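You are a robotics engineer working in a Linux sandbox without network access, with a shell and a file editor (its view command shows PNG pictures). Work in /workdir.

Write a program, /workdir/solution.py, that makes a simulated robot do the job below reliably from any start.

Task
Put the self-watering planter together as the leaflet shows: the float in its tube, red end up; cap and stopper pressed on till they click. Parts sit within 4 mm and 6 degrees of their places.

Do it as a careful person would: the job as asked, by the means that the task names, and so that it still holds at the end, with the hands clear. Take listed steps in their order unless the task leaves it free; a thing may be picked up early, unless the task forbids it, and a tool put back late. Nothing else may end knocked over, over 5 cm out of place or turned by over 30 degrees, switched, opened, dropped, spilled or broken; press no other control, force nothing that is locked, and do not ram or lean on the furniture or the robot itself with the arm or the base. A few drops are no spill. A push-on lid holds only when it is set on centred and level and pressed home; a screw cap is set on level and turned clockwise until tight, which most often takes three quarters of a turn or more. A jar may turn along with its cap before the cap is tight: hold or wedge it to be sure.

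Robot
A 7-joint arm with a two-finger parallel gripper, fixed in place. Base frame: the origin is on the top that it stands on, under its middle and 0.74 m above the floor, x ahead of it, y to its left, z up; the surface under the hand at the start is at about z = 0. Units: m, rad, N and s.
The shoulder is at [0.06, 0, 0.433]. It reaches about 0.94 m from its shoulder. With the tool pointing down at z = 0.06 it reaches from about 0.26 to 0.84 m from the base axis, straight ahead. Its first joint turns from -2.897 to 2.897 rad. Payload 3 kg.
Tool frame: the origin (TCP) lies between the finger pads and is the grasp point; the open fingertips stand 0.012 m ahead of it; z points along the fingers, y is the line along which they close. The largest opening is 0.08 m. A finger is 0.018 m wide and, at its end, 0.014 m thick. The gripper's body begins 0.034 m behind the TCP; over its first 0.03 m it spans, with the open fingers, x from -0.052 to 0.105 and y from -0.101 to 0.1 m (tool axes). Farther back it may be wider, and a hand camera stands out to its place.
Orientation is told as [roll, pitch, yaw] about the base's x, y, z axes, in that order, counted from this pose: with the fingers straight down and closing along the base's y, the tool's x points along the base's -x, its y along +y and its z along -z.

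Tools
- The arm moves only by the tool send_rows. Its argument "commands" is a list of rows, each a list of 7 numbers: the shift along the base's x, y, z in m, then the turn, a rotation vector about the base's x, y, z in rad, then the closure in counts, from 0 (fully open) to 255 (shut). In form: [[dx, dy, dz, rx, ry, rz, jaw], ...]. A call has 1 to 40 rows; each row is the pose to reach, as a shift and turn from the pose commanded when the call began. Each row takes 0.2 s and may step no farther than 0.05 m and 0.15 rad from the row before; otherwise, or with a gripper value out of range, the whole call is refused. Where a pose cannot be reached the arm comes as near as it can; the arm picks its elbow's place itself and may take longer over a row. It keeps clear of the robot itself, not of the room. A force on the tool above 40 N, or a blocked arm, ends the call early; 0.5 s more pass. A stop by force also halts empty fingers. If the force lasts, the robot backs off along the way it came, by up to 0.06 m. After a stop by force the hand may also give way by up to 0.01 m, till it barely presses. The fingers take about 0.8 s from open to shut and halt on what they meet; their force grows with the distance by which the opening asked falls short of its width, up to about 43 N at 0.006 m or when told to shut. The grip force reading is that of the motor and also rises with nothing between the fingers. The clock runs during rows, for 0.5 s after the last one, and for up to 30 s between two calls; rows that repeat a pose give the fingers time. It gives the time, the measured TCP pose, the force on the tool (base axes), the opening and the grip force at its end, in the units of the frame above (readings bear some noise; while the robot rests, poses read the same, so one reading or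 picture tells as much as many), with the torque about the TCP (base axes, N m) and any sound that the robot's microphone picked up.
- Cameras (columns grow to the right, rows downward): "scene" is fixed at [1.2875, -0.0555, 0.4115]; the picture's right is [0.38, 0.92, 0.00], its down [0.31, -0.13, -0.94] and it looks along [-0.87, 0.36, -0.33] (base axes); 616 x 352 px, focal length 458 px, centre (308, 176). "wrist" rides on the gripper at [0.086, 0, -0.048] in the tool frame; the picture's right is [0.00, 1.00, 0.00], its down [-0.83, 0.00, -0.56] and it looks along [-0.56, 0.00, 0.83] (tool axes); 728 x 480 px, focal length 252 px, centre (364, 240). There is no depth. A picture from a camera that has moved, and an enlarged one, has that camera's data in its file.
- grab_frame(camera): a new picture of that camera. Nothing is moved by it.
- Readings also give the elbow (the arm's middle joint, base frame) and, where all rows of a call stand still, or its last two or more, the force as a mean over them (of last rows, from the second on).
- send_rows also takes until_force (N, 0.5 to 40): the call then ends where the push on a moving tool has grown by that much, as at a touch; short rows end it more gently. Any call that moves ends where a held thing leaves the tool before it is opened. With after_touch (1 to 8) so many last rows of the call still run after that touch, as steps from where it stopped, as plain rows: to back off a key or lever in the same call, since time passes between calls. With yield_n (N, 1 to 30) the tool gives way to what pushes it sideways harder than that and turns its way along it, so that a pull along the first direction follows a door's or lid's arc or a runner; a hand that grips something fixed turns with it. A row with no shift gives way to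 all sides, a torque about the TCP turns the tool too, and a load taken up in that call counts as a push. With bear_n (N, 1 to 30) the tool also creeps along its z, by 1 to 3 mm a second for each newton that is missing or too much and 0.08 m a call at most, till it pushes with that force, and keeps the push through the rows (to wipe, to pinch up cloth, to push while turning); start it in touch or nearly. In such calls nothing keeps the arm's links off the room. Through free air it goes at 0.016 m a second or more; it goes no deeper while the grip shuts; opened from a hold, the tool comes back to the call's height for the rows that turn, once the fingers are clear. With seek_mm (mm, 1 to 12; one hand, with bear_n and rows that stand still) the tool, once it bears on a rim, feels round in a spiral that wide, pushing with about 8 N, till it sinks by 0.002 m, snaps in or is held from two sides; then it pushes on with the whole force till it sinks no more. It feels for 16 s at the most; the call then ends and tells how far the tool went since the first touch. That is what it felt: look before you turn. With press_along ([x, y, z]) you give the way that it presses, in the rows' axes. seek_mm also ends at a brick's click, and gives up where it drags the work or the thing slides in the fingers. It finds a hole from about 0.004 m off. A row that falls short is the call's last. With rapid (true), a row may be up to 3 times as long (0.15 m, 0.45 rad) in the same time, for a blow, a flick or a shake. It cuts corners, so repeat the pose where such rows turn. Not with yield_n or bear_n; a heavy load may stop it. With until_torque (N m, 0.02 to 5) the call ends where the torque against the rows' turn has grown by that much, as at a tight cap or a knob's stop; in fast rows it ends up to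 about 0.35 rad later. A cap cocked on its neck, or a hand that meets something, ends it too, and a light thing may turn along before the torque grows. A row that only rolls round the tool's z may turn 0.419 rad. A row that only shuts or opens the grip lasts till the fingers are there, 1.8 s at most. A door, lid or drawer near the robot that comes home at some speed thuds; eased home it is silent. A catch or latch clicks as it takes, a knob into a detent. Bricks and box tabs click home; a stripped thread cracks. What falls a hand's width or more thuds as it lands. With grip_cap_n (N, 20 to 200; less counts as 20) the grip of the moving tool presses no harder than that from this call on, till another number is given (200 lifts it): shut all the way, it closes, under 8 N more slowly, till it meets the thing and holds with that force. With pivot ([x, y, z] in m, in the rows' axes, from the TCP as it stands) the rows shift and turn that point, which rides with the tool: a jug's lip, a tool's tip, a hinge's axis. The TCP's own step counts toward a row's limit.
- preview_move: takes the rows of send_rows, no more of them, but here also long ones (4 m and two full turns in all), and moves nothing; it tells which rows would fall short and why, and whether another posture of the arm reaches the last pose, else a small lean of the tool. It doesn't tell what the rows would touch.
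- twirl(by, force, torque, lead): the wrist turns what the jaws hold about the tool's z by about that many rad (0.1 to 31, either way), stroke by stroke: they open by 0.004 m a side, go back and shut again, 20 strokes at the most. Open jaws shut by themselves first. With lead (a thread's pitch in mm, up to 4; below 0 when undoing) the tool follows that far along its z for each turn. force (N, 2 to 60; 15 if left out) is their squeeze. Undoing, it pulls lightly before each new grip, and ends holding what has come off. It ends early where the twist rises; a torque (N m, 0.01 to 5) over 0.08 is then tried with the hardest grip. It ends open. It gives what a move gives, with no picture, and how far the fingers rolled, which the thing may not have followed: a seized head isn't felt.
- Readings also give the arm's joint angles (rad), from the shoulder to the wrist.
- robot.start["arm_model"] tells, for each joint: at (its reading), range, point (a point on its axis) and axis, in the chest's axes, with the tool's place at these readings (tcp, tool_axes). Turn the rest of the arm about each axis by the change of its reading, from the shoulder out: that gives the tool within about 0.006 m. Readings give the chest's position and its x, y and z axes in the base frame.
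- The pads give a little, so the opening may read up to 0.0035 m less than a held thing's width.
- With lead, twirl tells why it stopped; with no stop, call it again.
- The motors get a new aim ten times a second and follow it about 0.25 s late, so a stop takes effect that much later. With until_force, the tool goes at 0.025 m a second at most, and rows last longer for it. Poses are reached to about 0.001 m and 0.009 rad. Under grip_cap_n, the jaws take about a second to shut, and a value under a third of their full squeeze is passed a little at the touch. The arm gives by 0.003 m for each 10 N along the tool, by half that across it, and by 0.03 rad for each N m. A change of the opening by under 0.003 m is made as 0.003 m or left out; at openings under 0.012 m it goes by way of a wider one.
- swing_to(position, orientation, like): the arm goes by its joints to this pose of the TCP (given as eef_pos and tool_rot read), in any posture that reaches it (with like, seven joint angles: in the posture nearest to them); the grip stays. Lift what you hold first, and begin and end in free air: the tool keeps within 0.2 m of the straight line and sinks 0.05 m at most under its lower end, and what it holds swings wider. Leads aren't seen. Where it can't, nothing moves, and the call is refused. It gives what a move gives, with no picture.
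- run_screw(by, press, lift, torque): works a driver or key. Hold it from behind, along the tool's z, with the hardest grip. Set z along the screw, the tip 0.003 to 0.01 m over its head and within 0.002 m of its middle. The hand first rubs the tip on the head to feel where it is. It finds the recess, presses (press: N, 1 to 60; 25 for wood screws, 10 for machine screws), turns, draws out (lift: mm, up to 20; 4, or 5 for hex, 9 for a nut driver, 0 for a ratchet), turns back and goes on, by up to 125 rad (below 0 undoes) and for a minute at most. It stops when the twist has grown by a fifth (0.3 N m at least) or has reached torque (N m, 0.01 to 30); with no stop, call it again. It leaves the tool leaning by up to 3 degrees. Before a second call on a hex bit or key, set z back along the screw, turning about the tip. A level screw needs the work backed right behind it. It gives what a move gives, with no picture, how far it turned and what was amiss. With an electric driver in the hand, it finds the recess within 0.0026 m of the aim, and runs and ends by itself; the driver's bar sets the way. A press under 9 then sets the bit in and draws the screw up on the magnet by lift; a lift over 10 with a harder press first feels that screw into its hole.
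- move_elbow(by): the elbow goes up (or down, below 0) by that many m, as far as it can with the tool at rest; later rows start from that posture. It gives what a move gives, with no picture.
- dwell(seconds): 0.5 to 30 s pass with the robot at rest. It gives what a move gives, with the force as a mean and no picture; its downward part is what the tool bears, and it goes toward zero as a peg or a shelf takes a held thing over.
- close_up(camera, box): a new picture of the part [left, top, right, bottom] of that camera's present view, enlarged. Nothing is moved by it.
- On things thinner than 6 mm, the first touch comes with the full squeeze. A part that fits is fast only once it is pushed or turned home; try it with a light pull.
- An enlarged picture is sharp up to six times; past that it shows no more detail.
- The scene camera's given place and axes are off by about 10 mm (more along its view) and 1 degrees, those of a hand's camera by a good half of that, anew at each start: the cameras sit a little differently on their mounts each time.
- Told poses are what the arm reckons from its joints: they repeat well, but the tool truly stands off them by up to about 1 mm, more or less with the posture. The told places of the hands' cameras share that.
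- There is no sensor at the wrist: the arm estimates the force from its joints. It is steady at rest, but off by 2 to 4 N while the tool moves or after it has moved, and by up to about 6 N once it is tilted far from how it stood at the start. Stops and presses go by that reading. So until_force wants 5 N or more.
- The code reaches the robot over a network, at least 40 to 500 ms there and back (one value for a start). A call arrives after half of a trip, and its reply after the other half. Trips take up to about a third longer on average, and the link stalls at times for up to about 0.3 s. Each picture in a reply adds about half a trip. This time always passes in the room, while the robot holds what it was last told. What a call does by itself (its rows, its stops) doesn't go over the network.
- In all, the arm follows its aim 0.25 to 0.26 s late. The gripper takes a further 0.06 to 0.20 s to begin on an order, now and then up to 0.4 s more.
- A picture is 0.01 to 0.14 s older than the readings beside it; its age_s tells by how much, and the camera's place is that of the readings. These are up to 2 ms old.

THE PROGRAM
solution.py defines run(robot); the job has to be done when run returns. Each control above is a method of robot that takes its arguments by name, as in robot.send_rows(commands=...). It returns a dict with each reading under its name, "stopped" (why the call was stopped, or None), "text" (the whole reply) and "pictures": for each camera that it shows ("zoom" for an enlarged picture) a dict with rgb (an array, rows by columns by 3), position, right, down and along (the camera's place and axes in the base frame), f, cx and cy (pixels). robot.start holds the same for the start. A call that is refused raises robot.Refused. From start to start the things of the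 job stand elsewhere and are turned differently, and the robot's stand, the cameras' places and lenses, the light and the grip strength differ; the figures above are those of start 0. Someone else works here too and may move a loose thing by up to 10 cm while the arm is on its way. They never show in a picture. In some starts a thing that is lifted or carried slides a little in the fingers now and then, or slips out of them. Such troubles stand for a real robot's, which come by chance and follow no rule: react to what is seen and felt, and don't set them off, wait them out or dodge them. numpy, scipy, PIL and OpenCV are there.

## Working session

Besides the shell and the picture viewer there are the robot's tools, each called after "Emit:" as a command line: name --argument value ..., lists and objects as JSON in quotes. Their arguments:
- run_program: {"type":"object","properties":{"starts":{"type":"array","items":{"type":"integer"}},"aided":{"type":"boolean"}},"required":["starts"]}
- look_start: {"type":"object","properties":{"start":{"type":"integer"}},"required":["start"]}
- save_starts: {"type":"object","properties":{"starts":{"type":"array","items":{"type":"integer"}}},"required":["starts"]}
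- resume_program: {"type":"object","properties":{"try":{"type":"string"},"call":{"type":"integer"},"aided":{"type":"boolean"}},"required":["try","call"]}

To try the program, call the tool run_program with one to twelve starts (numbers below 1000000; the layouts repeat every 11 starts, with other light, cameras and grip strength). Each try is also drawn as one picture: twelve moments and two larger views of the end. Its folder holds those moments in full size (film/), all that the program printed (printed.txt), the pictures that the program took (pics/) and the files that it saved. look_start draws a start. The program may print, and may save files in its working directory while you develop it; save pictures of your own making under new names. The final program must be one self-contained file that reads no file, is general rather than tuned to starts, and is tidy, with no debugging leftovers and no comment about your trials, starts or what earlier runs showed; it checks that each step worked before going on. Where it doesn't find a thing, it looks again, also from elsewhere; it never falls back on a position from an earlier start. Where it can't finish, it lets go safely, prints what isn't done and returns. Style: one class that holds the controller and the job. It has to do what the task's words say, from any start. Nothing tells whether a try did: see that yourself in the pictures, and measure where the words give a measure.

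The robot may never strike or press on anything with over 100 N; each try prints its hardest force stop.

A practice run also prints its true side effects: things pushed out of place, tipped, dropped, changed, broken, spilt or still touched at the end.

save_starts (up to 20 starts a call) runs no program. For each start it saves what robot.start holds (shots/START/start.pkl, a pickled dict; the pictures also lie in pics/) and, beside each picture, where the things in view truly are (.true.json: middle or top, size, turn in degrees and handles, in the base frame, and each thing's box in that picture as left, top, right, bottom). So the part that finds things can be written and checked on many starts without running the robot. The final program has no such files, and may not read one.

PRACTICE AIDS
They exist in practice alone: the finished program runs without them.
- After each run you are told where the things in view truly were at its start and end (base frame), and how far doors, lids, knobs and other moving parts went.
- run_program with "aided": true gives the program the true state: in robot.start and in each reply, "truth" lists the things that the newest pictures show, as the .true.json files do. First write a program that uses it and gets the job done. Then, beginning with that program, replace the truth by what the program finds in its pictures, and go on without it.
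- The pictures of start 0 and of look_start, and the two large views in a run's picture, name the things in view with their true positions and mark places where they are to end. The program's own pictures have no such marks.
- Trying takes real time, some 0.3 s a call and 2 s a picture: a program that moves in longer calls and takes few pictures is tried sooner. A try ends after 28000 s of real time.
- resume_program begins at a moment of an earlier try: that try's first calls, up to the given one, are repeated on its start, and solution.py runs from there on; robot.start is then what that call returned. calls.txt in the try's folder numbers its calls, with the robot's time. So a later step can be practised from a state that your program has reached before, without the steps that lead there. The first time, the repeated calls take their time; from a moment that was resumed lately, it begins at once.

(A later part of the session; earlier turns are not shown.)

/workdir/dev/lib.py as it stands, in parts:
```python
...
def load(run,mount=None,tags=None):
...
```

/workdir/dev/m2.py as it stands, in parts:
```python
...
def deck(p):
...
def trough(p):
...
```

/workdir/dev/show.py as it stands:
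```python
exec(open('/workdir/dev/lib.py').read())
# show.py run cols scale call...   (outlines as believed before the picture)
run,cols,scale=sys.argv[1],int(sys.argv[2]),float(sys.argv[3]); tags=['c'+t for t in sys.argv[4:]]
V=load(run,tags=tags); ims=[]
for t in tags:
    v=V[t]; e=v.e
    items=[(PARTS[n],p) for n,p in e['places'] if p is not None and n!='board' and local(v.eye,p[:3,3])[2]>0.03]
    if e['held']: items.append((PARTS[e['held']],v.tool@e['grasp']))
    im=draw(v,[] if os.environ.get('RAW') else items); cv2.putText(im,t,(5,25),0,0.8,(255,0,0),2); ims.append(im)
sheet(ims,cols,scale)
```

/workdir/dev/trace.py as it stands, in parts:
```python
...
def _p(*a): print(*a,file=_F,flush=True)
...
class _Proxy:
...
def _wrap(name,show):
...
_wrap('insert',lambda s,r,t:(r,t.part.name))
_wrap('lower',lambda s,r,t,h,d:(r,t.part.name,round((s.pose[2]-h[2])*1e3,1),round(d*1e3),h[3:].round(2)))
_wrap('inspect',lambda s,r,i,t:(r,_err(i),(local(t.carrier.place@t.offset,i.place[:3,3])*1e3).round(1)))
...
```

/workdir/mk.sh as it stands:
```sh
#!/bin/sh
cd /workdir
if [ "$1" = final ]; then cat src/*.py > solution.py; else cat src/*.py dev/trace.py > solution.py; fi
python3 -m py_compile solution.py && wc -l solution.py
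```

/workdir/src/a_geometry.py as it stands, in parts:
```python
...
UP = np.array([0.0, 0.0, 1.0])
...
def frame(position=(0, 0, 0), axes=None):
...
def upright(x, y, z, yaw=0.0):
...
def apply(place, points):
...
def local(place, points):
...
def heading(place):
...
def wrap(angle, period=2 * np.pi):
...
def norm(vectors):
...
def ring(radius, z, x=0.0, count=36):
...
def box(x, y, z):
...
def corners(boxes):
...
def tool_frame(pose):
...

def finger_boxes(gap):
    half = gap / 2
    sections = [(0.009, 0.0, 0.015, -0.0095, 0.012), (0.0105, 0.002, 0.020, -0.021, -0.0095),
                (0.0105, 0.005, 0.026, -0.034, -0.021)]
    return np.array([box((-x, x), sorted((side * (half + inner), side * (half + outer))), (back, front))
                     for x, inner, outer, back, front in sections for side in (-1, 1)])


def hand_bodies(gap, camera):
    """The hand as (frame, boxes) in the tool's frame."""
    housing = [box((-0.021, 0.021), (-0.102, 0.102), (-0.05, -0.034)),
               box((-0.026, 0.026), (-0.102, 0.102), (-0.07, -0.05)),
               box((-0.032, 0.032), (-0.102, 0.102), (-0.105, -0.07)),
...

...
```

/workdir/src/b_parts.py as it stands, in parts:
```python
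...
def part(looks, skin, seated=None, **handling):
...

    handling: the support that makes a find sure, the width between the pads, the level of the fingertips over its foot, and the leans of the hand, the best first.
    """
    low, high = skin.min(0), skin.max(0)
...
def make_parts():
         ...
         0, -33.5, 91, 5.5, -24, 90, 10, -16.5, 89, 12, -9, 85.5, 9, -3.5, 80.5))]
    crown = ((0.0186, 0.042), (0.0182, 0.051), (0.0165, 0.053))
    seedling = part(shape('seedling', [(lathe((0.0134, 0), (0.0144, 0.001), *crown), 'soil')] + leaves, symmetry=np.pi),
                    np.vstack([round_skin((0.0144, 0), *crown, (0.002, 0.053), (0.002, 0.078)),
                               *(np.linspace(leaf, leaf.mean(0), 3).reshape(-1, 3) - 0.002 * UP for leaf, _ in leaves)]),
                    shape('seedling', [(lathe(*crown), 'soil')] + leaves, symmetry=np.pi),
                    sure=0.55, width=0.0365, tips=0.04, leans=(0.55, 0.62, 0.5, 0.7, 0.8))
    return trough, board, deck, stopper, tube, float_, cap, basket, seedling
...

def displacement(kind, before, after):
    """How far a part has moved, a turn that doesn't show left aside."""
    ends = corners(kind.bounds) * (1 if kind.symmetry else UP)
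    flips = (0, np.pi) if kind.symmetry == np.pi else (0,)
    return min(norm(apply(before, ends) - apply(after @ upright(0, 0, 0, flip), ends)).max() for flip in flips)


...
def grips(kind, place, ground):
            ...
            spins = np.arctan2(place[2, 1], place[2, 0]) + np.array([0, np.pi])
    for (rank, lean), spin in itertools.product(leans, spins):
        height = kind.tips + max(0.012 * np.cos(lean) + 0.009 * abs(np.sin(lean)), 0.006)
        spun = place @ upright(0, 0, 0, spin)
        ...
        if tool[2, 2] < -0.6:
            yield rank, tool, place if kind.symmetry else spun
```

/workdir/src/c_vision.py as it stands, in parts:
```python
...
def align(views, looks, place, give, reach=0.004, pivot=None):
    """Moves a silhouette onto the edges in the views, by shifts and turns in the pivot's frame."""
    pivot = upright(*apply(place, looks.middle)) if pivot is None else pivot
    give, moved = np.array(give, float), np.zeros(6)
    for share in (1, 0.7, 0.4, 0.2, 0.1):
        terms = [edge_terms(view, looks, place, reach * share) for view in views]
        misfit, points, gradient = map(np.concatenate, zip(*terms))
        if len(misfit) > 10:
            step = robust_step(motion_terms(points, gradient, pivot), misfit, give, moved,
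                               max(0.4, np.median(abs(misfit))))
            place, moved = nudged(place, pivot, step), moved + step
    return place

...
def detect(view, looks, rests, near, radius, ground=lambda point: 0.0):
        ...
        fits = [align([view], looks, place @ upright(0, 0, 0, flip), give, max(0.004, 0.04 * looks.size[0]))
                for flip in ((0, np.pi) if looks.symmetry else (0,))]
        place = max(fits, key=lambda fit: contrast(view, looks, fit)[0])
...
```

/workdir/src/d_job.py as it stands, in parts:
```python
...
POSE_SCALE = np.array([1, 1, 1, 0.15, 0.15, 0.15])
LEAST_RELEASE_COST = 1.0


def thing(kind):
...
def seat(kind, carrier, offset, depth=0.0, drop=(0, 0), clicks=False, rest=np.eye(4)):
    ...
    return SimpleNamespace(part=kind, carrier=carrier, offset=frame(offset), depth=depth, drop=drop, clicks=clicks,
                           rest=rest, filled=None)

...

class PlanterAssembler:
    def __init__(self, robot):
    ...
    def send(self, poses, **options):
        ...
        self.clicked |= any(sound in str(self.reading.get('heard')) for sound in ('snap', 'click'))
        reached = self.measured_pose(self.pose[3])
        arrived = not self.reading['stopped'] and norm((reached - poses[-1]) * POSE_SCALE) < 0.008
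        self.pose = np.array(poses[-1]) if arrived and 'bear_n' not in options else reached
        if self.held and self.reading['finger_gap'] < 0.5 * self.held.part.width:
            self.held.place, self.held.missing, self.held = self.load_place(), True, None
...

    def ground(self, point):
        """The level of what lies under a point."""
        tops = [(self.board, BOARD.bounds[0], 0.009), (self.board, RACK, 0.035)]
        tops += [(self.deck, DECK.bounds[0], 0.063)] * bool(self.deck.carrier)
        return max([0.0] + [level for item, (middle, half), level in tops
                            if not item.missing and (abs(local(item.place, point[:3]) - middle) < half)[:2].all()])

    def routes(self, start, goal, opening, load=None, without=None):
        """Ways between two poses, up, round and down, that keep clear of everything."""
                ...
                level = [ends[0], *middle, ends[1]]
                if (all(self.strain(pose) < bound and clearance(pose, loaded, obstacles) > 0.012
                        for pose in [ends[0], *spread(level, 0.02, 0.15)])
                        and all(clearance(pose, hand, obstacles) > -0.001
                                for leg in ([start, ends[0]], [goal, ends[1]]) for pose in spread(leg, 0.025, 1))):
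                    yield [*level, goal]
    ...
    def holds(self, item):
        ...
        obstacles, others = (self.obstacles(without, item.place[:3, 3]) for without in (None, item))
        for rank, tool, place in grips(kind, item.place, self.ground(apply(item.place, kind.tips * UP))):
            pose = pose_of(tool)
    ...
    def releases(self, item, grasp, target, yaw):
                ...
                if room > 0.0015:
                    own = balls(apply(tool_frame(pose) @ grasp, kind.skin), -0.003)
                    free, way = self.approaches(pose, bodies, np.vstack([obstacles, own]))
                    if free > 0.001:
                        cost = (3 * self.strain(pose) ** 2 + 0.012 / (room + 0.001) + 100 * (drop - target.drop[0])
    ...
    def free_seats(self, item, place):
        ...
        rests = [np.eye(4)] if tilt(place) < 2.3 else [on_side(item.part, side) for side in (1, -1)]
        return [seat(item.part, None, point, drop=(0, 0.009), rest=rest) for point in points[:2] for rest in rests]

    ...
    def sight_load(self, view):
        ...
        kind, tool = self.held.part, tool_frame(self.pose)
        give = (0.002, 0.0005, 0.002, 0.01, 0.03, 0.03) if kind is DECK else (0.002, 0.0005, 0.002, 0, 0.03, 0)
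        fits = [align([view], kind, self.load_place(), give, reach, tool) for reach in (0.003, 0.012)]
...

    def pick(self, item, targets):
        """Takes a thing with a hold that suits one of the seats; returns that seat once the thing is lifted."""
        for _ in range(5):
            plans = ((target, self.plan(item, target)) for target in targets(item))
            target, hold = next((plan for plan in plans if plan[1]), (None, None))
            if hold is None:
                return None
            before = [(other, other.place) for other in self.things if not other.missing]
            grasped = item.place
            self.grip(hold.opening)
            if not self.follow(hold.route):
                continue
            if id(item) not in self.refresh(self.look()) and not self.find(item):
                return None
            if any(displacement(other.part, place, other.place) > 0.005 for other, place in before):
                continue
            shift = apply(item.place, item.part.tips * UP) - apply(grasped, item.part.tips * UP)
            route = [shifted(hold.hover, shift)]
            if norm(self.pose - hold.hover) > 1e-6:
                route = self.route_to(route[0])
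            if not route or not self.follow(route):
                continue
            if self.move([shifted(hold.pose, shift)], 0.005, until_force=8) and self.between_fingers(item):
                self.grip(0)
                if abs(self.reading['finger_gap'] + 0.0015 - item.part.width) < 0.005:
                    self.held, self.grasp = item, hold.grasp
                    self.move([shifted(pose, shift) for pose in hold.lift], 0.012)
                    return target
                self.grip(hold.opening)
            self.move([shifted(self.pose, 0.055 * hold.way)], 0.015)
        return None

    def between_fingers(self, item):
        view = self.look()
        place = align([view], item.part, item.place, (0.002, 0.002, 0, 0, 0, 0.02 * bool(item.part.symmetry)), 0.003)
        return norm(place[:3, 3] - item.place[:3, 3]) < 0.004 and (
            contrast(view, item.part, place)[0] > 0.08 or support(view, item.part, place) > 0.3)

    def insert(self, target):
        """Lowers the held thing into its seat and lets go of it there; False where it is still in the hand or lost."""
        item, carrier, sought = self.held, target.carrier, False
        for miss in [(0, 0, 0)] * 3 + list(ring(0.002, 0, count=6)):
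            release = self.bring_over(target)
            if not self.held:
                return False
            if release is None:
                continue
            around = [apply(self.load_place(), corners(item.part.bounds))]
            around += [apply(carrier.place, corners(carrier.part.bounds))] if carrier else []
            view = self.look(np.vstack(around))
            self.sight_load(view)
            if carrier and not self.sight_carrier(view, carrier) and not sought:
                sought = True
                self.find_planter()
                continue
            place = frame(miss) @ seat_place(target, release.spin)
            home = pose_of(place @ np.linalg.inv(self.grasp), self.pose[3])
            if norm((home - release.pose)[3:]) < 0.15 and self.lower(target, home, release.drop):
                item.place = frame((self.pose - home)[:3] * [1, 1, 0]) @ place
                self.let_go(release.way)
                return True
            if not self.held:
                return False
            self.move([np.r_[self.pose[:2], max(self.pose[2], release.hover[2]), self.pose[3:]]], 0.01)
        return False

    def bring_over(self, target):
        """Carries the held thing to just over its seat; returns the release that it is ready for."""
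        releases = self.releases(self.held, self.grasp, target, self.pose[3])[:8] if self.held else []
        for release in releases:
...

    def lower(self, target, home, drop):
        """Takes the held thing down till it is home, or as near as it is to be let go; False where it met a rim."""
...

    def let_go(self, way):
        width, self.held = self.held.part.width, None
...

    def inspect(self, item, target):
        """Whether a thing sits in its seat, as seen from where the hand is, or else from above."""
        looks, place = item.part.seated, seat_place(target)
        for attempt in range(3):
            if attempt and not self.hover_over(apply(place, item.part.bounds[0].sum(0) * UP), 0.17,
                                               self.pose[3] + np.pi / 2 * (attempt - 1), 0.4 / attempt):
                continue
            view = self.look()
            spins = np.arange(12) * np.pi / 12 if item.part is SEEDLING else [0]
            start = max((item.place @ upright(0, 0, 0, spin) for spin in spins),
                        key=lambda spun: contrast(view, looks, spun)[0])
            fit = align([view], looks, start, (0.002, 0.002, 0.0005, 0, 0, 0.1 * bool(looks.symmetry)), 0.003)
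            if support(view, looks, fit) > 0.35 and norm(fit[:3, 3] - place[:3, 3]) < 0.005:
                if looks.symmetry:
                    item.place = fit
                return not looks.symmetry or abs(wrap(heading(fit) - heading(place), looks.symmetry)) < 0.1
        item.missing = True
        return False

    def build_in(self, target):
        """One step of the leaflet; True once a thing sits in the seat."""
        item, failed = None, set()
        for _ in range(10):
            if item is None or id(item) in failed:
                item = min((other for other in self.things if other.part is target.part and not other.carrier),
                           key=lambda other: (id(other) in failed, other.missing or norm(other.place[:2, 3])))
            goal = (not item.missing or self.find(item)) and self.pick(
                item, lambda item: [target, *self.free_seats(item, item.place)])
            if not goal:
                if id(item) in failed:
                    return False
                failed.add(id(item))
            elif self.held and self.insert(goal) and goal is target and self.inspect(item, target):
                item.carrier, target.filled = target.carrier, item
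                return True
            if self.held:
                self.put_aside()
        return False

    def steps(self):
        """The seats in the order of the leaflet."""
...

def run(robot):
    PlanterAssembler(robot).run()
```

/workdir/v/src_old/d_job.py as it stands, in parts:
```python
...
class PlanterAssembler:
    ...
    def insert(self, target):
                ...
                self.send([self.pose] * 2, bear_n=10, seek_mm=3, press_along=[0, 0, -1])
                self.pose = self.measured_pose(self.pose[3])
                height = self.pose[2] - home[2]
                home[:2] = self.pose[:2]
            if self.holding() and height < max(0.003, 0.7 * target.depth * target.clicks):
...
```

```bash
cd /workdir; for r in 015_start4 015_start7 015_start1 014_start7 014_start0; do echo == $r; dev/tr.sh $r 0 260 "^(sight_load.*'(tube|cap|float)@|sight_carrier.*tube@|inspect.*'(tube)@|lower.*'(tube|cap)')" | sed -E "s/@\[[^]]*\]//; s/tilt[0-9.]*\/0//" | cut -c1-90; done
```

```text
== 015_start4
sight_load #87 ('tube err[ 0.4 -0.2 -0.6] tilt0.2/1', (0.25))
lower #89 (True, 'tube', (-0.6), 0, ([1.23, 0. , 0. ]))
inspect #92 (True, 'tube err[ 1.6 -0.4 0.8] ', ([1., 0., 0.]))
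sight_load #104 ('float err[ 1.1 0.6 -0.6] tilt0.2/1', (1.0))
sight_carrier #104 (True, 'tube err[1.4 0.1 0.8] ')
sight_load #121 ('cap err[-0.1 -2. 0.3] ', (0.97))
sight_carrier #121 (True, 'tube err[1.8 0.7 0.8] ')
lower #124 (True, 'cap', (0.3), 0, ([ 0.97, -0.12, -0. ]))
== 015_start7
sight_load #72 ('tube err[-1.7 0.5 -0.7] tilt0.8/1', (0.5))
lower #74 (True, 'tube', (-0.4), 0, ([2.26, 0.01, 0. ]))
inspect #77 (True, 'tube err[-1.8 -0.2 0.6] ', ([-0.2, 0.2, 0. ]))
sight_load #89 ('float err[-2.4 1.5 -0.7] ', (0.95))
sight_carrier #89 (True, 'tube err[-1.8 1.3 0.6] ')
sight_load #113 ('cap err[-1.4 -0.4 -0.1] ', (0.95))
sight_carrier #113 (True, 'tube err[0.9 2.2 0.6] ')
lower #116 (False, 'cap', (10.3), 0, ([ 0.82, -0. , -0. ]))
sight_load #120 ('cap err[-2.3 -0.1 0.3] tilt0.9/1', (0.98))
sight_carrier #120 (True, 'tube err[0.2 2.5 0.6] ')
lower #125 (True, 'cap', (-2.7), 0, ([ 0.82, -0.02, 0. ]))
== 015_start1
sight_load #113 ('tube err[-0.4 1.5 -0.1] ', (0.38))
lower #115 (False, 'tube', (48.8), 0, ([2.24, 0.02, 0. ]))
sight_load #119 ('tube err[-0.1 1.1 -0.3] tilt0.2/1', (0.46))
lower #121 (False, 'tube', (48.3), 0, ([2.24, 0.02, 0. ]))
sight_load #125 ('tube err[-0.4 1.6 -0.1] tilt0.0/1', (0.46))
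lower #127 (False, 'tube', (49.7), 0, ([2.24, 0.02, 0. ]))
sight_load #131 ('tube err[0.1 1. 0.5] tilt0.0/1', (0.46))
lower #133 (False, 'tube', (50.6), 0, ([2.24, 0.02, 0. ]))
sight_load #137 ('tube err[0. 0.9 0.4] tilt0.0/1', (0.44))
lower #139 (False, 'tube', (48.6), 0, ([2.24, 0.02, 0. ]))
sight_load #143 ('tube err[ 0.3 1.6 -0.3] tilt0.3/1', (0.49))
lower #145 (True, 'tube', (-0.6), 0, ([2.24, 0.02, 0. ]))
inspect #148 (True, 'tube err[0.3 0.9 1.1] ', ([-0.3, 2. , 0. ]))
sight_load #188 ('float err[ 1.7 -2. 2.3] tilt0.4/3', (0.9))
sight_carrier #188 (True, 'tube err[-0.5 0.5 1.1] ')
sight_load #205 ('cap err[ 0.8 -1.2 1.1] ', (1.0))
sight_carrier #205 (True, 'tube err[ 0.3 -0.7 1.1] ')
lower #208 (True, 'cap', (-0.3), 0, ([ 0.94, -0. , 0. ]))
== 014_start7
== 014_start0
sight_load #147 ('tube err[ 0. -1.3 -0.4] tilt1.0/1', (0.19))
inspect #152 (True, 'tube err[ 2.4 0.7 -0.6] ', ([ 2. , 1.9, -1.5]))
sight_load #164 ('float err[ 0.6 -1.3 -0. ] ', (0.9))
sight_carrier #164 (True, 'tube err[ 1.9 0.3 -0.6] ')
sight_carrier #169 (True, 'tube err[ 1.9 1.1 -0.6] ')
sight_load #181 ('cap err[-0.2 -2.1 0.5] ', (0.99))
sight_carrier #181 (True, 'tube err[ 2.4 -1.6 -1. ] ')
sight_carrier #187 (True, 'tube err[ 2.9 0.1 -0.9] ')
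```

```bash
cd /workdir; for r in 015_start4 015_start7 015_start1; do dev/tr.sh $r 0 260 "." | grep -B6 -E "^lower.*(stopper|cap)" | grep -E "touch|snap|^lower" | sed -E 's/\[[^]]*\] gap [0-9.]* //; s/\[[-0-9. ]* ([0-9.]+) *\]/z\1/' | cut -c1-80; done
```

```text
 #66 z0.098 F [0.8, -1.4, -0.6] 12 row 6: touch
 #68 z0.096 F [-3.8, -3.0, 26.9] 30 snap
lower #68 (True, 'stopper', (-3.8), 0, ([ 1.11, -0.45, 0. ]))
lower #124 (True, 'cap', (0.3), 0, ([ 0.97, -0.12, -0. ]))
 #55 z0.097 F [-0.6, 0.5, 0.2] 6 row 7: touch
 #56 z0.097 F [-0.6, 0.7, 0.1] 12 row 4: touch
 #57 z0.096 F [-0.2, 0.2, -0.7] 20 snap row 6: touch
lower #57 (True, 'stopper', (-1.7), 0, ([ 2.26, -0.12, 0. ]))
lower #116 (False, 'cap', (10.3), 0, ([ 0.82, -0. , -0. ]))
 #122 z0.13 F [0.7, 0.7, 0.8] 6 row 4: touch
 #123 z0.13 F [0.5, 0.8, 1.7] 12 row 6: touch
 #124 z0.127 F [0.2, 1.0, 3.0] 20 row 12: touch
 #125 z0.12 F [-1.3, 1.8, 5.0] 30 snap row 20: touch
lower #125 (True, 'cap', (-2.7), 0, ([ 0.82, -0.02, 0. ]))
 #92 z0.096 F [2.5, 0.6, 0.2] 6 row 7: touch
 #93 z0.097 F [2.7, 0.8, -0.6] 12 row 5: touch
 #94 z0.095 F [1.8, 1.3, -0.5] 20 snap row 6: touch
lower #94 (True, 'stopper', (-2.2), 0, ([ 2.24, -0.11, 0. ]))
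 #207 z0.12 F [0.8, 1.8, 0.1] 6 row 8: touch
 #208 z0.119 F [1.4, 2.0, 0.6] 12 snap row 6: touch
lower #208 (True, 'cap', (-0.3), 0, ([ 0.94, -0. , 0. ]))
```

```bash
cd /workdir; dev/tr.sh 015_start1 28 180 "^(plan|refresh|find|pick|put|between|insert|sight_c)" | sed -E "s/@\[[^]]*\]//" | cut -c1-130 | grep -v "^sight_carrier #1[1-4]"
```

```text
plan #28 ('deck', (([0.007, 0.296, 0.02 , 4.347, 0. , 0. ]), 0.048, ([0., 0., 1.]), (1.59)))
refresh #31 ['deck']
between_fingers #34 (True, 'deck err[-0.7 -0.4 0.1] dyaw-0.2 tilt0.0/0')
pick #36 (True, 'deck', '')
sight_carrier #39 (True, 'trough err[ 0.5 -1.4 0. ] dyaw0.1 tilt0.0/0')
sight_carrier #45 (True, 'trough err[ 0.5 -1.4 0. ] dyaw0.1 tilt0.0/0')
sight_carrier #51 (True, 'trough err[ 0.5 -1.4 0. ] dyaw0.1 tilt0.0/0')
sight_carrier #57 (True, 'trough err[ 0.5 -1.4 0. ] dyaw0.1 tilt0.0/0')
sight_carrier #63 (True, 'trough err[ 0.5 -1.4 0. ] dyaw0.1 tilt0.0/0')
sight_carrier #69 (True, 'trough err[ 0.5 -1.4 0. ] dyaw0.1 tilt0.0/0')
insert #73 (True, 'deck')
plan #75 ('stopper', (([ 0.735, 0.234, 0.032, 2.356, -0.12 , 0. ]), 0.049, ([0., 0., 1.]), (2.63)))
refresh #78 ['stopper', 'cap', 'basket', 'seedling']
plan #79 ('stopper', (([ 0.735, 0.235, 0.032, 2.225, -0.12 , 0. ]), 0.049, ([0., 0., 1.]), (2.49)))
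refresh #82 ['stopper', 'cap', 'basket', 'seedling', 'seedling']
between_fingers #85 (True, 'stopper err[ 0.3 -0.3 0. ] tilt0.0/0')
pick #87 (True, 'stopper', '')
sight_carrier #90 (True, 'deck err[ 0.7 -0.3 1.1] dyaw0.1 tilt0.0/0')
insert #96 (True, 'stopper')
plan #98 ('tube', (([0.545, 0.234, 0.1 , 2.225, 0. , 0. ]), 0.04, ([0., 0., 1.]), (0.85)))
refresh #101 ['cap', 'tube', 'basket', 'basket', 'seedling']
plan #102 ('tube', (([0.545, 0.235, 0.1 , 2.225, 0. , 0. ]), 0.04, ([0., 0., 1.]), (0.85)))
refresh #105 ['cap', 'tube', 'basket', 'basket', 'seedling']
between_fingers #108 (True, 'tube err[ 0.1 -0.4 0. ] tilt0.0/0')
pick #110 (True, 'tube', '')
insert #147 (True, 'tube')
plan #149 ('float', (([ 0.611, 0.224, 0.094, 2.225, -0.12 , 0. ]), 0.03, ([0., 0., 1.]), (3.59)))
refresh #152 ['cap', 'basket', 'basket', 'seedling', 'seedling']
find #176 (True, 'float err[ 0.2 -0.4 5.1] tilt3.2/0')
plan #177 ('float', (([ 0.606, 0.233, 0.098, 2.094, -0.056, -0.003]), 0.03, ([0., 0., 1.]), (3.62)))
refresh #180 ['cap', 'float', 'basket', 'basket', 'seedling', 'seedling']
```

```bash
cd /workdir; dev/tr.sh 015_start1 20 73 "^(find_pl|sight_load|lower)|touch" | sed -E "s/@\[[^]]*\]//" | cut -c1-110; python3 dev/show.py 015_start1 2 1 39 113
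```

```text
find_planter #27 (True, 'trough err[ 0.5 -1.4 0. ] dyaw0.1 tilt0.0/0')
sight_load #39 ('deck err[-1.3 -0.1 0.9] dyaw-0.2 tilt0.5/0', (0.81))
 #41 [0.314 0.266 0.089] [-2.33 -0.01 0. ] gap 0.0287 F [1.1, 0.3, -0.1] 6 row 4: touch
lower #41 (False, 'deck', (12.1), 0, ([ 3.95, -0.01, 0. ]))
sight_load #45 ('deck err[-1.5 -0.1 1.3] dyaw0.5 tilt0.8/0', (0.79))
 #47 [0.314 0.266 0.089] [-2.34 -0.02 0.01] gap 0.0287 F [0.5, 0.8, -2.3] 6 row 4: touch
lower #47 (False, 'deck', (12.8), 0, ([ 3.94, -0.02, 0. ]))
sight_load #51 ('deck err[-1.4 0.4 1.5] dyaw-0.0 tilt0.6/0', (0.78))
 #53 [0.313 0.266 0.088] [-2.34 -0.02 0.01] gap 0.0287 F [1.7, 1.8, -2.4] 6 row 4: touch
lower #53 (False, 'deck', (11.4), 0, ([ 3.95, -0.03, 0. ]))
sight_load #57 ('deck err[-1.3 0.6 1.5] dyaw0.5 tilt0.4/0', (0.78))
 #59 [0.316 0.266 0.087] [-2.34 -0.04 0. ] gap 0.0287 F [1.1, 4.3, -1.6] 6 row 5: touch
lower #59 (False, 'deck', (11.0), 0, ([ 3.94, -0.04, 0.01]))
sight_load #63 ('deck err[-1.6 0.5 1.1] dyaw-0.3 tilt1.5/1', (0.78))
 #65 [0.315 0.268 0.087] [-2.34 -0.06 0. ] gap 0.0287 F [1.8, 0.9, -2.0] 6 row 5: touch
lower #65 (False, 'deck', (10.7), 0, ([ 3.95, -0.06, 0. ]))
sight_load #69 ('deck err[-1.7 -0.1 1.4] dyaw-0.3 tilt1.4/1', (0.76))
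 #71 [0.313 0.268 0.077] [-2.33 -0.09 -0.01] gap 0.0287 F [1.0, 1.8, -1.8] 6 row 8: touch
lower #71 (True, 'deck', (0.8), 0, ([ 3.95, -0.08, -0. ]))
```

View /workdir/v/a.png

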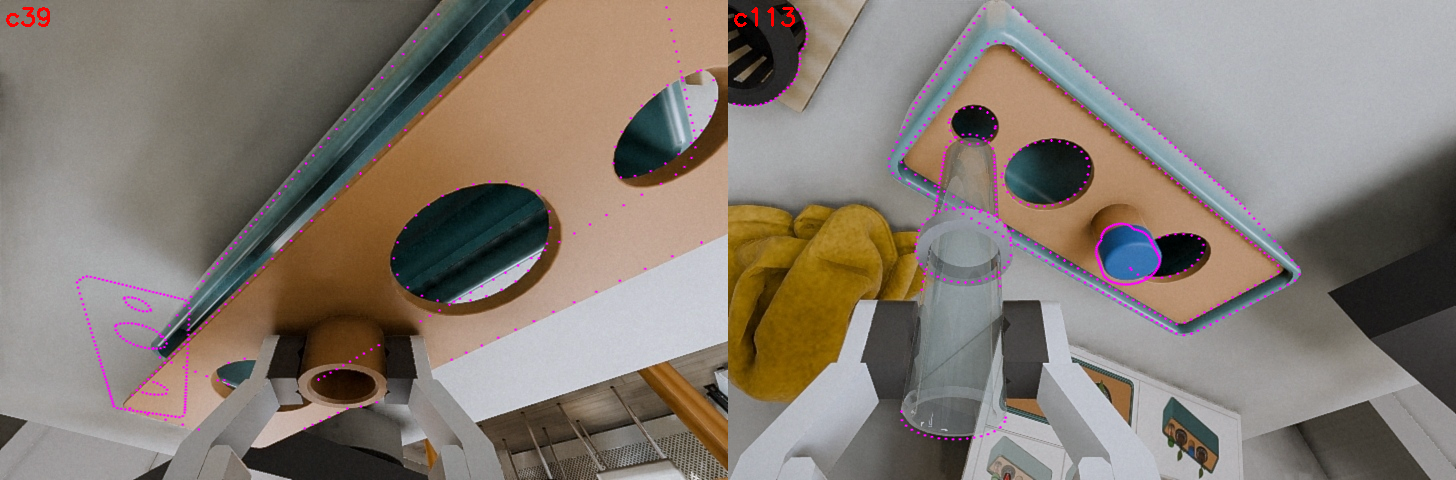

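```bash
cd /workdir; python3 - <<'P'
import re
def sub(p,a,b,n=1):
    s=open(p).read(); assert s.count(a)>=1,(p,a); open(p,'w').write(s.replace(a,b) if n==0 else s.replace(a,b,n))
def between(p,a,b,new):
    s=open(p).read(); i=s.index(a); j=s.index(b,i); open(p,'w').write(s[:i]+new+s[j:])
A,B,C,D=('src/a_geometry.py','src/b_parts.py','src/c_vision.py','src/d_job.py')
# ---- geometry
sub(A,'''def finger_boxes(gap):
    half = gap / 2''','''def finger_boxes(gap):
    """Both fingers, from the tips back, and last the palm."""
    half = gap / 2''')
sub(A,'''    return np.array([box((-x, x), sorted((side * (half + inner), side * (half + outer))), (back, front))
                     for x, inner, outer, back, front in sections for side in (-1, 1)])''',
'''    fingers = [box((-x, x), sorted((side * (half + inner), side * (half + outer))), (back, front))
               for x, inner, outer, back, front in sections for side in (-1, 1)]
    return np.array([*fingers, box((-0.021, 0.021), (-0.102, 0.102), (-0.05, -0.034))])''')
sub(A,'''    housing = [box((-0.021, 0.021), (-0.102, 0.102), (-0.05, -0.034)),
               box((-0.026''','''    housing = [box((-0.026''')
# ---- parts
for t in ('0.0075','0.0105','0.079','0.072','0.003','0.038'): sub(B,f'tips={t},',f'tips=({t},),')
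sub(B,"tips=0.04, leans=(0.55, 0.62, 0.5, 0.7, 0.8))","tips=(0.041, 0.048), leans=(0.78, 0.7, 0.85, 0.0, 0.62))")
sub(B,'''    handling: the support that makes a find sure, the width between the pads, the level of the fingertips over its foot, and the leans of the hand, the best first.
''','''    handling: the support that makes a find sure, the width between the pads, and the levels of the
    fingertips over its foot and the leans of the hand that may be used, the best first.
''')
sub(B,'''                               *(np.linspace(leaf, leaf.mean(0), 3).reshape(-1, 3) - 0.002 * UP for leaf, _ in leaves)]),''',
'''                               leaf - 0.002 * UP, leaf * [-1, -1, 1] - 0.002 * UP]),''')
sub(B,'''    crown = (''','''    leaf = np.linspace(leaves[0][0], leaves[0][0].mean(0), 3).reshape(-1, 3)
    crown = (''')
sub(B,'''    for (rank, lean), spin in itertools.product(leans, spins):
        height = kind.tips + max(''','''    for (rank, lean), spin, tips in itertools.product(leans, spins, kind.tips):
        height = tips + max(''')
sub(B,"            yield rank, tool, place if kind.symmetry else spun","            yield rank + 1000 * (tips - kind.tips[0]), tool, place if kind.symmetry else spun")
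sub(B,'''def displacement(kind, before, after):
    """How far a part has moved, a turn that doesn't show left aside."""
    ends = corners(kind.bounds) * (1 if kind.symmetry else UP)
    flips = (0, np.pi) if kind.symmetry == np.pi else (0,)
    return min(norm(apply(before, ends) - apply(after @ upright(0, 0, 0, flip), ends)).max() for flip in flips)
''','''def motion(kind, before, after):
    """The least motion that takes a part from one place to another, as far as its looks tell."""
    flips = (0, np.pi) if kind.symmetry == np.pi else (0,)
    return max((after @ upright(0, 0, 0, flip) @ np.linalg.inv(before) for flip in flips), key=np.trace)
''')
# ---- vision
sub(C,'''    """Moves a silhouette onto the edges in the views, by shifts and turns in the pivot's frame."""
    pivot = upright(*apply(place, looks.middle)) if pivot is None else pivot
    give, moved = np.array(give, float), np.zeros(6)
''','''    """Moves a silhouette onto the edges in the views, by shifts and turns in the pivot's frame."""
    pivot = upright(*apply(place, looks.middle)) if pivot is None else pivot
    if looks.name != 'seedling':
        return pulled(views, looks, place, give, reach, pivot)
    fits = (pulled(views, looks, place @ upright(0, 0, 0, flip), give, reach, pivot) for flip in (0, np.pi))
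    return max(fits, key=lambda fit: sum(support(view, looks, fit) for view in views))


def pulled(views, looks, place, give, reach, pivot):
    give, moved = np.array(give, float), np.zeros(6)
''')
sub(C,"for flip in ((0, np.pi) if looks.symmetry else (0,))]","for flip in ((0, np.pi) if looks.holes else (0,))]")
# ---- job
sub(D,'''LEAST_RELEASE_COST = 1.0
''','''LEAST_RELEASE_COST = 1.0
FEELING_SPOTS = np.vstack([np.zeros(3), ring(0.0017, 0, count=6), ring(0.0033, 0, count=12)])
''')
between(D,"        reached = self.measured_pose(self.pose[3])","        if self.held and self.reading['finger_gap']",'''        self.pose = self.measured_pose(self.pose[3])
        arrived = not self.reading['stopped'] and norm((self.pose - poses[-1]) * POSE_SCALE) < 0.008
''')
between(D,"    def ground(self, point):","    def routes(",'''    def ground(self, point):
        """The level of what lies under a point."""
        tops = [(self.board, 0.009)] + [(self.deck, 0.063)] * bool(self.deck.carrier)
        return max([0.0] + [level for item, level in tops if not item.missing
                            and (abs(local(item.place, point[:3])) < item.part.bounds[0, 1])[:2].all()])

''')
sub(D,'''                if (all(self.strain(pose) < bound and clearance(pose, loaded, obstacles) > 0.012
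                        for pose in [ends[0], *spread(level, 0.02, 0.15)])
                        and all(clearance(pose, hand, obstacles) > -0.001
                                for leg in ([start, ends[0]], [goal, ends[1]]) for pose in spread(leg, 0.025, 1))):''',
'''                legs = (([ends[0], *level], loaded, 0.012), ([start, ends[0]], hand, -0.001),
                        ([ends[1], goal], loaded, -0.001))
                if all(self.strain(pose) < bound and clearance(pose, bodies, obstacles) > room
                       for leg, bodies, room in legs for pose in spread(leg, 0.02, 0.15)):''')
sub(D,"apply(item.place, kind.tips * UP)))","apply(item.place, kind.middle)))")
sub(D,'''                    own = balls(apply(tool_frame(pose) @ grasp, kind.skin), -0.003)
                    free, way = self.approaches(pose, bodies, np.vstack([obstacles, own]))
''','''                    own = [balls(apply(tool_frame(at) @ grasp, kind.skin), radius)
                           for at, radius in ((pose, -0.003), (home, 0.0 if drop else -0.003))]
                    free, way = self.approaches(pose, bodies, np.vstack([obstacles, *own]))
''')
sub(D,"give = (0.002, 0.0005, 0.002, 0.01, 0.03, 0.03) if kind is DECK else (0.002, 0.0005, 0.002, 0, 0.03, 0)",
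      "give = (0.002, 0.0005, 0.002, 0.01, 0.03, 0.03) if kind.symmetry else (0.002, 0.0005, 0.002, 0, 0.03, 0)")
between(D,"    def pick(self, item, targets):","    def between_fingers",'''    def pick(self, item, targets):
        """Takes a thing with a hold that suits one of the seats; returns that seat once the thing is lifted."""
        for _ in range(5):
            plans = ((target, self.plan(item, target)) for target in targets(item))
            target, hold = next((plan for plan in plans if plan[1]), (None, None))
            if hold is None:
                return None
            planned = item.place
            self.grip(hold.opening)
            if not self.follow(hold.route):
                continue
            if id(item) not in self.refresh(self.look()) and not item.carrier:
                if not self.find(item):
                    return None
                continue
            change = motion(item.part, planned, item.place)
            hover, pose, *lift = (pose_of(change @ tool_frame(step), step[3])
                                  for step in (hold.hover, hold.pose, *hold.lift))
            room = self.approaches(pose, self.bodies(hold.opening), self.obstacles(None, pose))[0]
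            if norm((pose - hold.pose) * POSE_SCALE) > 0.012 or room < 0.0005 or not self.follow([hover]):
                continue
            if self.close_on(item, pose):
                self.move(lift, 0.012)
                return target
            self.grip(hold.opening)
            self.move([shifted(self.pose, 0.055 * hold.way)], 0.015)
        return None

    def close_on(self, item, pose):
        """Goes down to a thing and shuts the fingers on it; False where they didn't get it."""
        self.move([pose], 0.004, until_force=7)
        if norm((self.pose - pose) * POSE_SCALE) > 0.004 or not self.between_fingers(item):
            return False
        self.grip(0)
        if abs(self.reading['finger_gap'] + 0.0015 - item.part.width) > 0.005:
            return False
        self.held, self.grasp = item, np.linalg.inv(tool_frame(self.pose)) @ item.place
        self.grasp[1, 3] -= apply(self.grasp, item.part.tips[0] * UP)[1]
        item.carrier = None
        return True

''')
between(D,"    def insert(self, target):","    def bring_over",'''    def insert(self, target):
        """Lowers the held thing into its seat and lets go of it there; False where it is still in the hand or lost."""
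        item, carrier, sought, rounds = self.held, target.carrier, False, [7, len(FEELING_SPOTS)]
        for _ in range(6):
            release = self.bring_over(target)
            if not self.held or not rounds:
                return False
            if release is None:
                continue
            around = [apply(self.load_place(), corners(item.part.bounds))]
            around += [apply(carrier.place, corners(carrier.part.bounds))] if carrier else []
            view = self.look(np.vstack(around))
            self.sight_load(view)
            if carrier and not self.sight_carrier(view, carrier) and not sought:
                sought = True
                self.find_planter()
                continue
            places = [seat_place(target, release.spin + flip) for flip in (0, item.part.symmetry)]
            place = max(places, key=lambda option: np.trace(option @ np.linalg.inv(self.load_place())))
            home = pose_of(place @ np.linalg.inv(self.grasp), self.pose[3])
            if norm((home - release.pose)[3:]) > 0.15:
                continue
            if self.lower(target, home, release.drop, FEELING_SPOTS[:rounds.pop(0) if carrier else 1]):
                item.place = frame((self.pose - home)[:3] * [1, 1, 0]) @ place
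                self.let_go(release.way)
                return True
            if self.held:
                self.move([np.r_[self.pose[:2], max(self.pose[2], release.hover[2]), self.pose[3:]]], 0.01)
        return False

''')
between(D,"    def lower(self, target, home, drop):","    def let_go",'''    def lower(self, target, home, drop, spots):
        """Feels for the seat at spots round the aim; True once the load is home, or as near as it is to be let go."""
        self.clicked = False
        for spot in spots:
            aim = shifted(home, spot)
            above = shifted(aim, (target.depth + 0.004) * UP)
            level = max(self.pose[2], above[2])
            way = [np.r_[self.pose[:2], level, self.pose[3:]], np.r_[above[:2], level, above[3:]], above]
            if not self.move(way, 0.01):
                return False
            self.move([above, shifted(aim, (drop or -0.003) * UP)], 0.0025, until_force=6)
            short = self.pose[2] - home[2] - drop
            if not self.held or short < (0.003 if target.carrier and not target.clicks else 0.005):
                return bool(self.held) and (not target.clicks or self.press(home[2]))
        return False

    def press(self, level):
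        """Pushes the load down ever harder till it clicks, then takes the force off."""
        for force in (12, 20, 30):
            if self.held and not self.clicked:
                self.move([np.r_[self.pose[:2], level - 0.002 - 0.0004 * force, self.pose[3:]]], 0.001, until_force=force)
                if self.reading['wrist_force'][2] > 5:
                    self.send([shifted(self.pose, 0.0003 * self.reading['wrist_force'][2] * UP)])
        return bool(self.held) and self.clicked

''')
between(D,"    def inspect(self, item, target):","    def steps(self):",'''    def inspect(self, item, target):
        """Whether a thing is in its seat, as seen from where the hand is, or else from above."""
        looks, place = item.part.seated, seat_place(target)
        for attempt in range(3):
            if attempt and not self.hover_over(apply(place, item.part.bounds[0].sum(0) * UP), 0.17,
                                               self.pose[3] + np.pi / 2 * (attempt - 1), 0.4 / attempt):
                continue
            view = self.look()
            spins = np.arange(12) * np.pi / 12 if item.part is SEEDLING else [0]
            start = max((item.place @ upright(0, 0, 0, spin) for spin in spins),
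                        key=lambda spun: contrast(view, looks, spun)[0])
            fit = align([view], looks, start, (0.002, 0.002, 0.0005, 0, 0, 0.1 * bool(looks.symmetry)), 0.003)
            if support(view, looks, fit) > 0.35 and norm(fit[:3, 3] - place[:3, 3]) < 0.005:
                item.place = fit if looks.symmetry else item.place
                return True
        if self.find(item) and norm(item.place[:3, 3] - place[:3, 3]) > 0.005:
            return False
        item.place, item.missing = place, False
        return True

    def build_in(self, target):
        """One step of the leaflet: returns the thing that sits in the seat after it, or None."""
        item, placed, failed = None, 0, []
        for _ in range(10):
            if item is None:
                item = min((other for other in self.things if other.part is target.part and not other.carrier),
                           key=lambda other: (id(other) in failed, other.missing or norm(other.place[:2, 3])))
            goal = (not item.missing or self.find(item)) and self.pick(
                item, lambda item: [target, *([] if item.carrier else self.free_seats(item, item.place))])
            if not goal:
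                if item.carrier or id(item) in failed:
                    break
                failed, item = [*failed, id(item)], None
            elif self.held and self.insert(goal) and goal is target and self.inspect(item, target):
                item.carrier, placed = target.carrier, placed + 1
                if abs(askew(item, target)) < 0.075 or placed > 2:
                    break
            if self.held:
                self.put_aside()
        return item if item and item.carrier else None

''')
between(D,"    def steps(self):","\n\ndef run(robot)",'''    def assemble(self):
        """Takes the steps of the leaflet in their order, as far as they work; returns those that are left undone."""
        steps = [seat(DECK, self.trough, (0, 0, 0.058), 0.012),
                 seat(STOPPER, self.deck, (0, 0, 0.015), 0.009, clicks=True),
                 seat(TUBE, self.deck, (GAUGE_HOLE, 0, -0.048), 0.053),
                 seat(FLOAT, self.tube, (0, 0, 0.004), 0.1, (0.027, 0.045)),
                 seat(CAP, self.tube, (0, 0, 0.094), 0.01, clicks=True),
                 *(seat(BASKET, self.deck, (x, 0, -0.03), 0.035, (0, 0.003)) for x in BASKET_HOLES)]
        while steps:
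            item = self.build_in(steps[0])
            if item is None:
                break
            if abs(askew(item, steps.pop(0))) > 0.1:
                print(f'Not done: a {item.part.name} is in its place, but is turned askew.')
            if item.part is BASKET:
                item.place = self.deck.place @ frame(local(self.deck.place, item.place[:3, 3]))
                steps.append(seat(SEEDLING, item, (0, 0, 0.004), 0.042, (0, 0.006)))
        return steps

    def run(self):
        self.survey()
        if self.trough.missing or not self.find_planter():
            print('Not done: the trough was not found, so nothing is assembled.')
            return
        if not self.board.missing and local(self.trough.place, self.board.place[:3, 3])[0] < 0:
            self.trough.place = self.trough.place @ upright(0, 0, 0, np.pi)
        for step in self.assemble()[:1]:
            print(f'Not done: the {step.part.name} is not in its place, nor is what follows it in the leaflet.')
        self.hover_over(self.trough.place[:3, 3], 0.36)
''')
sub(D,'''                           rest=rest, filled=None)''','''                           rest=rest)''')
sub(D,'''class PlanterAssembler:''','''def askew(item, target):
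    """How far a thing is turned in its seat."""
    return wrap(heading(item.place) - heading(seat_place(target)), item.part.symmetry) if item.part.symmetry else 0.0


class PlanterAssembler:''')
# ---- trace
T='dev/trace.py'
sub(T,"_wrap('lower',lambda s,r,t,h,d:(r,t.part.name,round((s.pose[2]-h[2])*1e3,1),round(d*1e3),h[3:].round(2)))",
      "_wrap('lower',lambda s,r,t,h,d,sp:(r,t.part.name,((s.pose-h)[:3]*1e3).round(1),round(d*1e3),h[3:].round(2)))")
sub(T,"""def run(robot):
    A=_T['A']=PlanterAssembler(_Proxy(robot))
    try: A.run()
""","""_send=PlanterAssembler.send
def _send2(s,poses,**o):
    r=_send(s,poses,**o)
    if not s.reading['stopped']: _p('      off',((s.pose-poses[-1])*1e3).round(1).tolist())
    return r
PlanterAssembler.send=_send2
_PARTS={p.name:p for p in (TROUGH,BOARD,DECK,STOPPER,TUBE,FLOAT,CAP,BASKET,SEEDLING)}
_build=PlanterAssembler.build_in; _T['done']=[]; _T['skip']=[]
def _build2(s,target):
    if _T['skip']:
        i=_T['skip'].pop(0); _T['done'].append(i); return s.things[i]
    ids=[id(t) for t in s.things]
    st={k:v for k,v in vars(s).items() if k not in('robot','things','trough','deck','stopper','cap','float','board','tube','held')}
    pickle.dump(dict(st=st,things=[(t.place,t.carrier and ids.index(id(t.carrier)),t.missing) for t in s.things],done=_T['done'],pics=_T['pics']),open('state_%d.pkl'%s.robot.n,'wb'))
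    _p('STEP #%d'%s.robot.n,target.part.name)
    r=_build(s,target)
    if r: _T['done'].append(ids.index(id(r)))
    return r
PlanterAssembler.build_in=_build2
def run(robot):
    P=_Proxy(robot); S=None
    if robot.start['time']>1:
        path=open('/workdir/dev/resume.txt').read().strip(); S=pickle.load(open(path,'rb')); P.n=int(path.split('_')[-1][:-4])
        P.start=dict(robot.start,pictures=S['pics'])
    _T['pics']={'wrist':P.start['pictures']['wrist']}
    A=_T['A']=PlanterAssembler(P)
    if S:
        vars(A).update(S['st']); _T['skip']=list(S['done'])
        for t,(p,c,m) in zip(A.things,S['things']): t.place,t.carrier,t.missing=p,None if c is None else A.things[c],m
        A.survey=lambda:vars(A).pop('survey'); A.find_planter=lambda:bool(vars(A).pop('find_planter'))
    try: A.run()
""")
P
./mk.sh
```

```text
1514 solution.py
```

Emit:
run_program --starts '[4,1]' --aided true

```text
start 4: the program ran to its end; ended at 580 s after 263 calls; force stops 0; side effects: none; picture: runs/017_start4/film.png
truly, at the start (base frame, m): planter trough middle [0.403, 0.262, 0.035], turned 11.0 degrees; planter deck middle [0.079, 0.27, 0.012], turned 14.0 degrees; gauge tube middle [0.645, 0.235, 0.061], turned 0.0 degrees; gauge float middle [0.705, 0.235, 0.053], turned 0.0 degrees; net basket middle [0.635, 0.315, 0.032], turned 0.0 degrees; seedling plug middle [0.775, 0.315, 0.056], turned 0.0 degrees; net basket middle [0.707, 0.315, 0.032], turned 0.0 degrees; seedling plug middle [0.838, 0.315, 0.056], turned 0.0 degrees; filler stopper middle [0.835, 0.235, 0.021], turned 0.0 degrees; gauge cap middle [0.77, 0.235, 0.016], turned 0.0 degrees; yellow t-shirt middle [0.526, 0.508, 0.032], its own corners (two of the hem, then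 the upper outer ends) [[0.531, 0.429, 0.001], [0.522, 0.501, 0.001], [0.624, 0.557, 0.001], [0.449, 0.453, 0.001]], the middle of its top edge [0.548, 0.592, 0.005], 20% lying open; seedling board middle [0.735, 0.28, 0.018], turned 0.0 degrees
truly, at the end (base frame, m): planter trough middle [0.403, 0.262, 0.035], turned 11.0 degrees; planter deck middle [0.403, 0.26, 0.07], turned 11.0 degrees; gauge tube middle [0.51, 0.28, 0.062], turned -3.0 degrees; gauge float middle [0.51, 0.279, 0.058], turned 6.0 degrees; net basket middle [0.458, 0.269, 0.051], turned 11.0 degrees; seedling plug middle [0.348, 0.251, 0.079], turned 10.0 degrees; net basket middle [0.348, 0.25, 0.051], turned 18.0 degrees; seedling plug middle [0.458, 0.268, 0.079], turned 10.0 degrees; filler stopper middle [0.403, 0.26, 0.084], turned -4.0 degrees; gauge cap middle [0.51, 0.28, 0.111], turned 9.0 degrees; planter leaflet middle [0.112, 0.524, 0.133], turned -2.0 degrees; yellow t-shirt middle [0.526, 0.508, 0.032], its own corners (two of the hem, then the upper outer ends) [[0.531, 0.429, 0.001], [0.522, 0.501, 0.001], [0.624, 0.557, 0.001], [0.449, 0.453, 0.001]], the middle of its top edge [0.548, 0.592, 0.005], 20% lying open; seedling board middle [0.735, 0.28, 0.018], turned 0.0 degrees

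start 1: the program ran to its end; ended at 520 s after 238 calls; force stops 0; side effects: none; picture: runs/017_start1/film.png
truly, at the start (base frame, m): planter trough middle [0.312, 0.268, 0.035], turned 1.0 degrees; planter deck middle [0.007, 0.296, 0.012], turned 24.0 degrees; gauge tube middle [0.545, 0.235, 0.061], turned 0.0 degrees; gauge float middle [0.605, 0.235, 0.053], turned 0.0 degrees; net basket middle [0.535, 0.315, 0.032], turned 0.0 degrees; seedling plug middle [0.675, 0.315, 0.056], turned 0.0 degrees; net basket middle [0.607, 0.315, 0.032], turned 0.0 degrees; seedling plug middle [0.738, 0.315, 0.056], turned 0.0 degrees; filler stopper middle [0.735, 0.235, 0.021], turned 0.0 degrees; gauge cap middle [0.67, 0.235, 0.016], turned 0.0 degrees; seedling board middle [0.635, 0.28, 0.018], turned 0.0 degrees
truly, at the end (base frame, m): planter trough middle [0.313, 0.267, 0.035], turned 1.0 degrees; planter deck middle [0.314, 0.267, 0.07], turned 1.0 degrees; gauge tube middle [0.422, 0.27, 0.062], turned 0.0 degrees; gauge float middle [0.421, 0.269, 0.058], turned 0.0 degrees; net basket middle [0.371, 0.269, 0.051], turned 1.0 degrees; seedling plug middle [0.371, 0.271, 0.079], turned -3.0 degrees; net basket middle [0.258, 0.266, 0.051], turned 8.0 degrees; seedling plug middle [0.257, 0.268, 0.079], turned 0.0 degrees; filler stopper middle [0.314, 0.267, 0.084], turned -7.0 degrees; gauge cap middle [0.422, 0.27, 0.111], turned 2.0 degrees; yellow t-shirt middle [0.426, 0.508, 0.032], its own corners (two of the hem, then the upper outer ends) [[0.431, 0.429, 0.001], [0.422, 0.501, 0.001], [0.524, 0.557, 0.001], [0.349, 0.453, 0.001]], the middle of its top edge [0.448, 0.592, 0.005], 20% lying open; planter leaflet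 middle [0.023, 0.537, 0.133], turned 4.0 degrees
```

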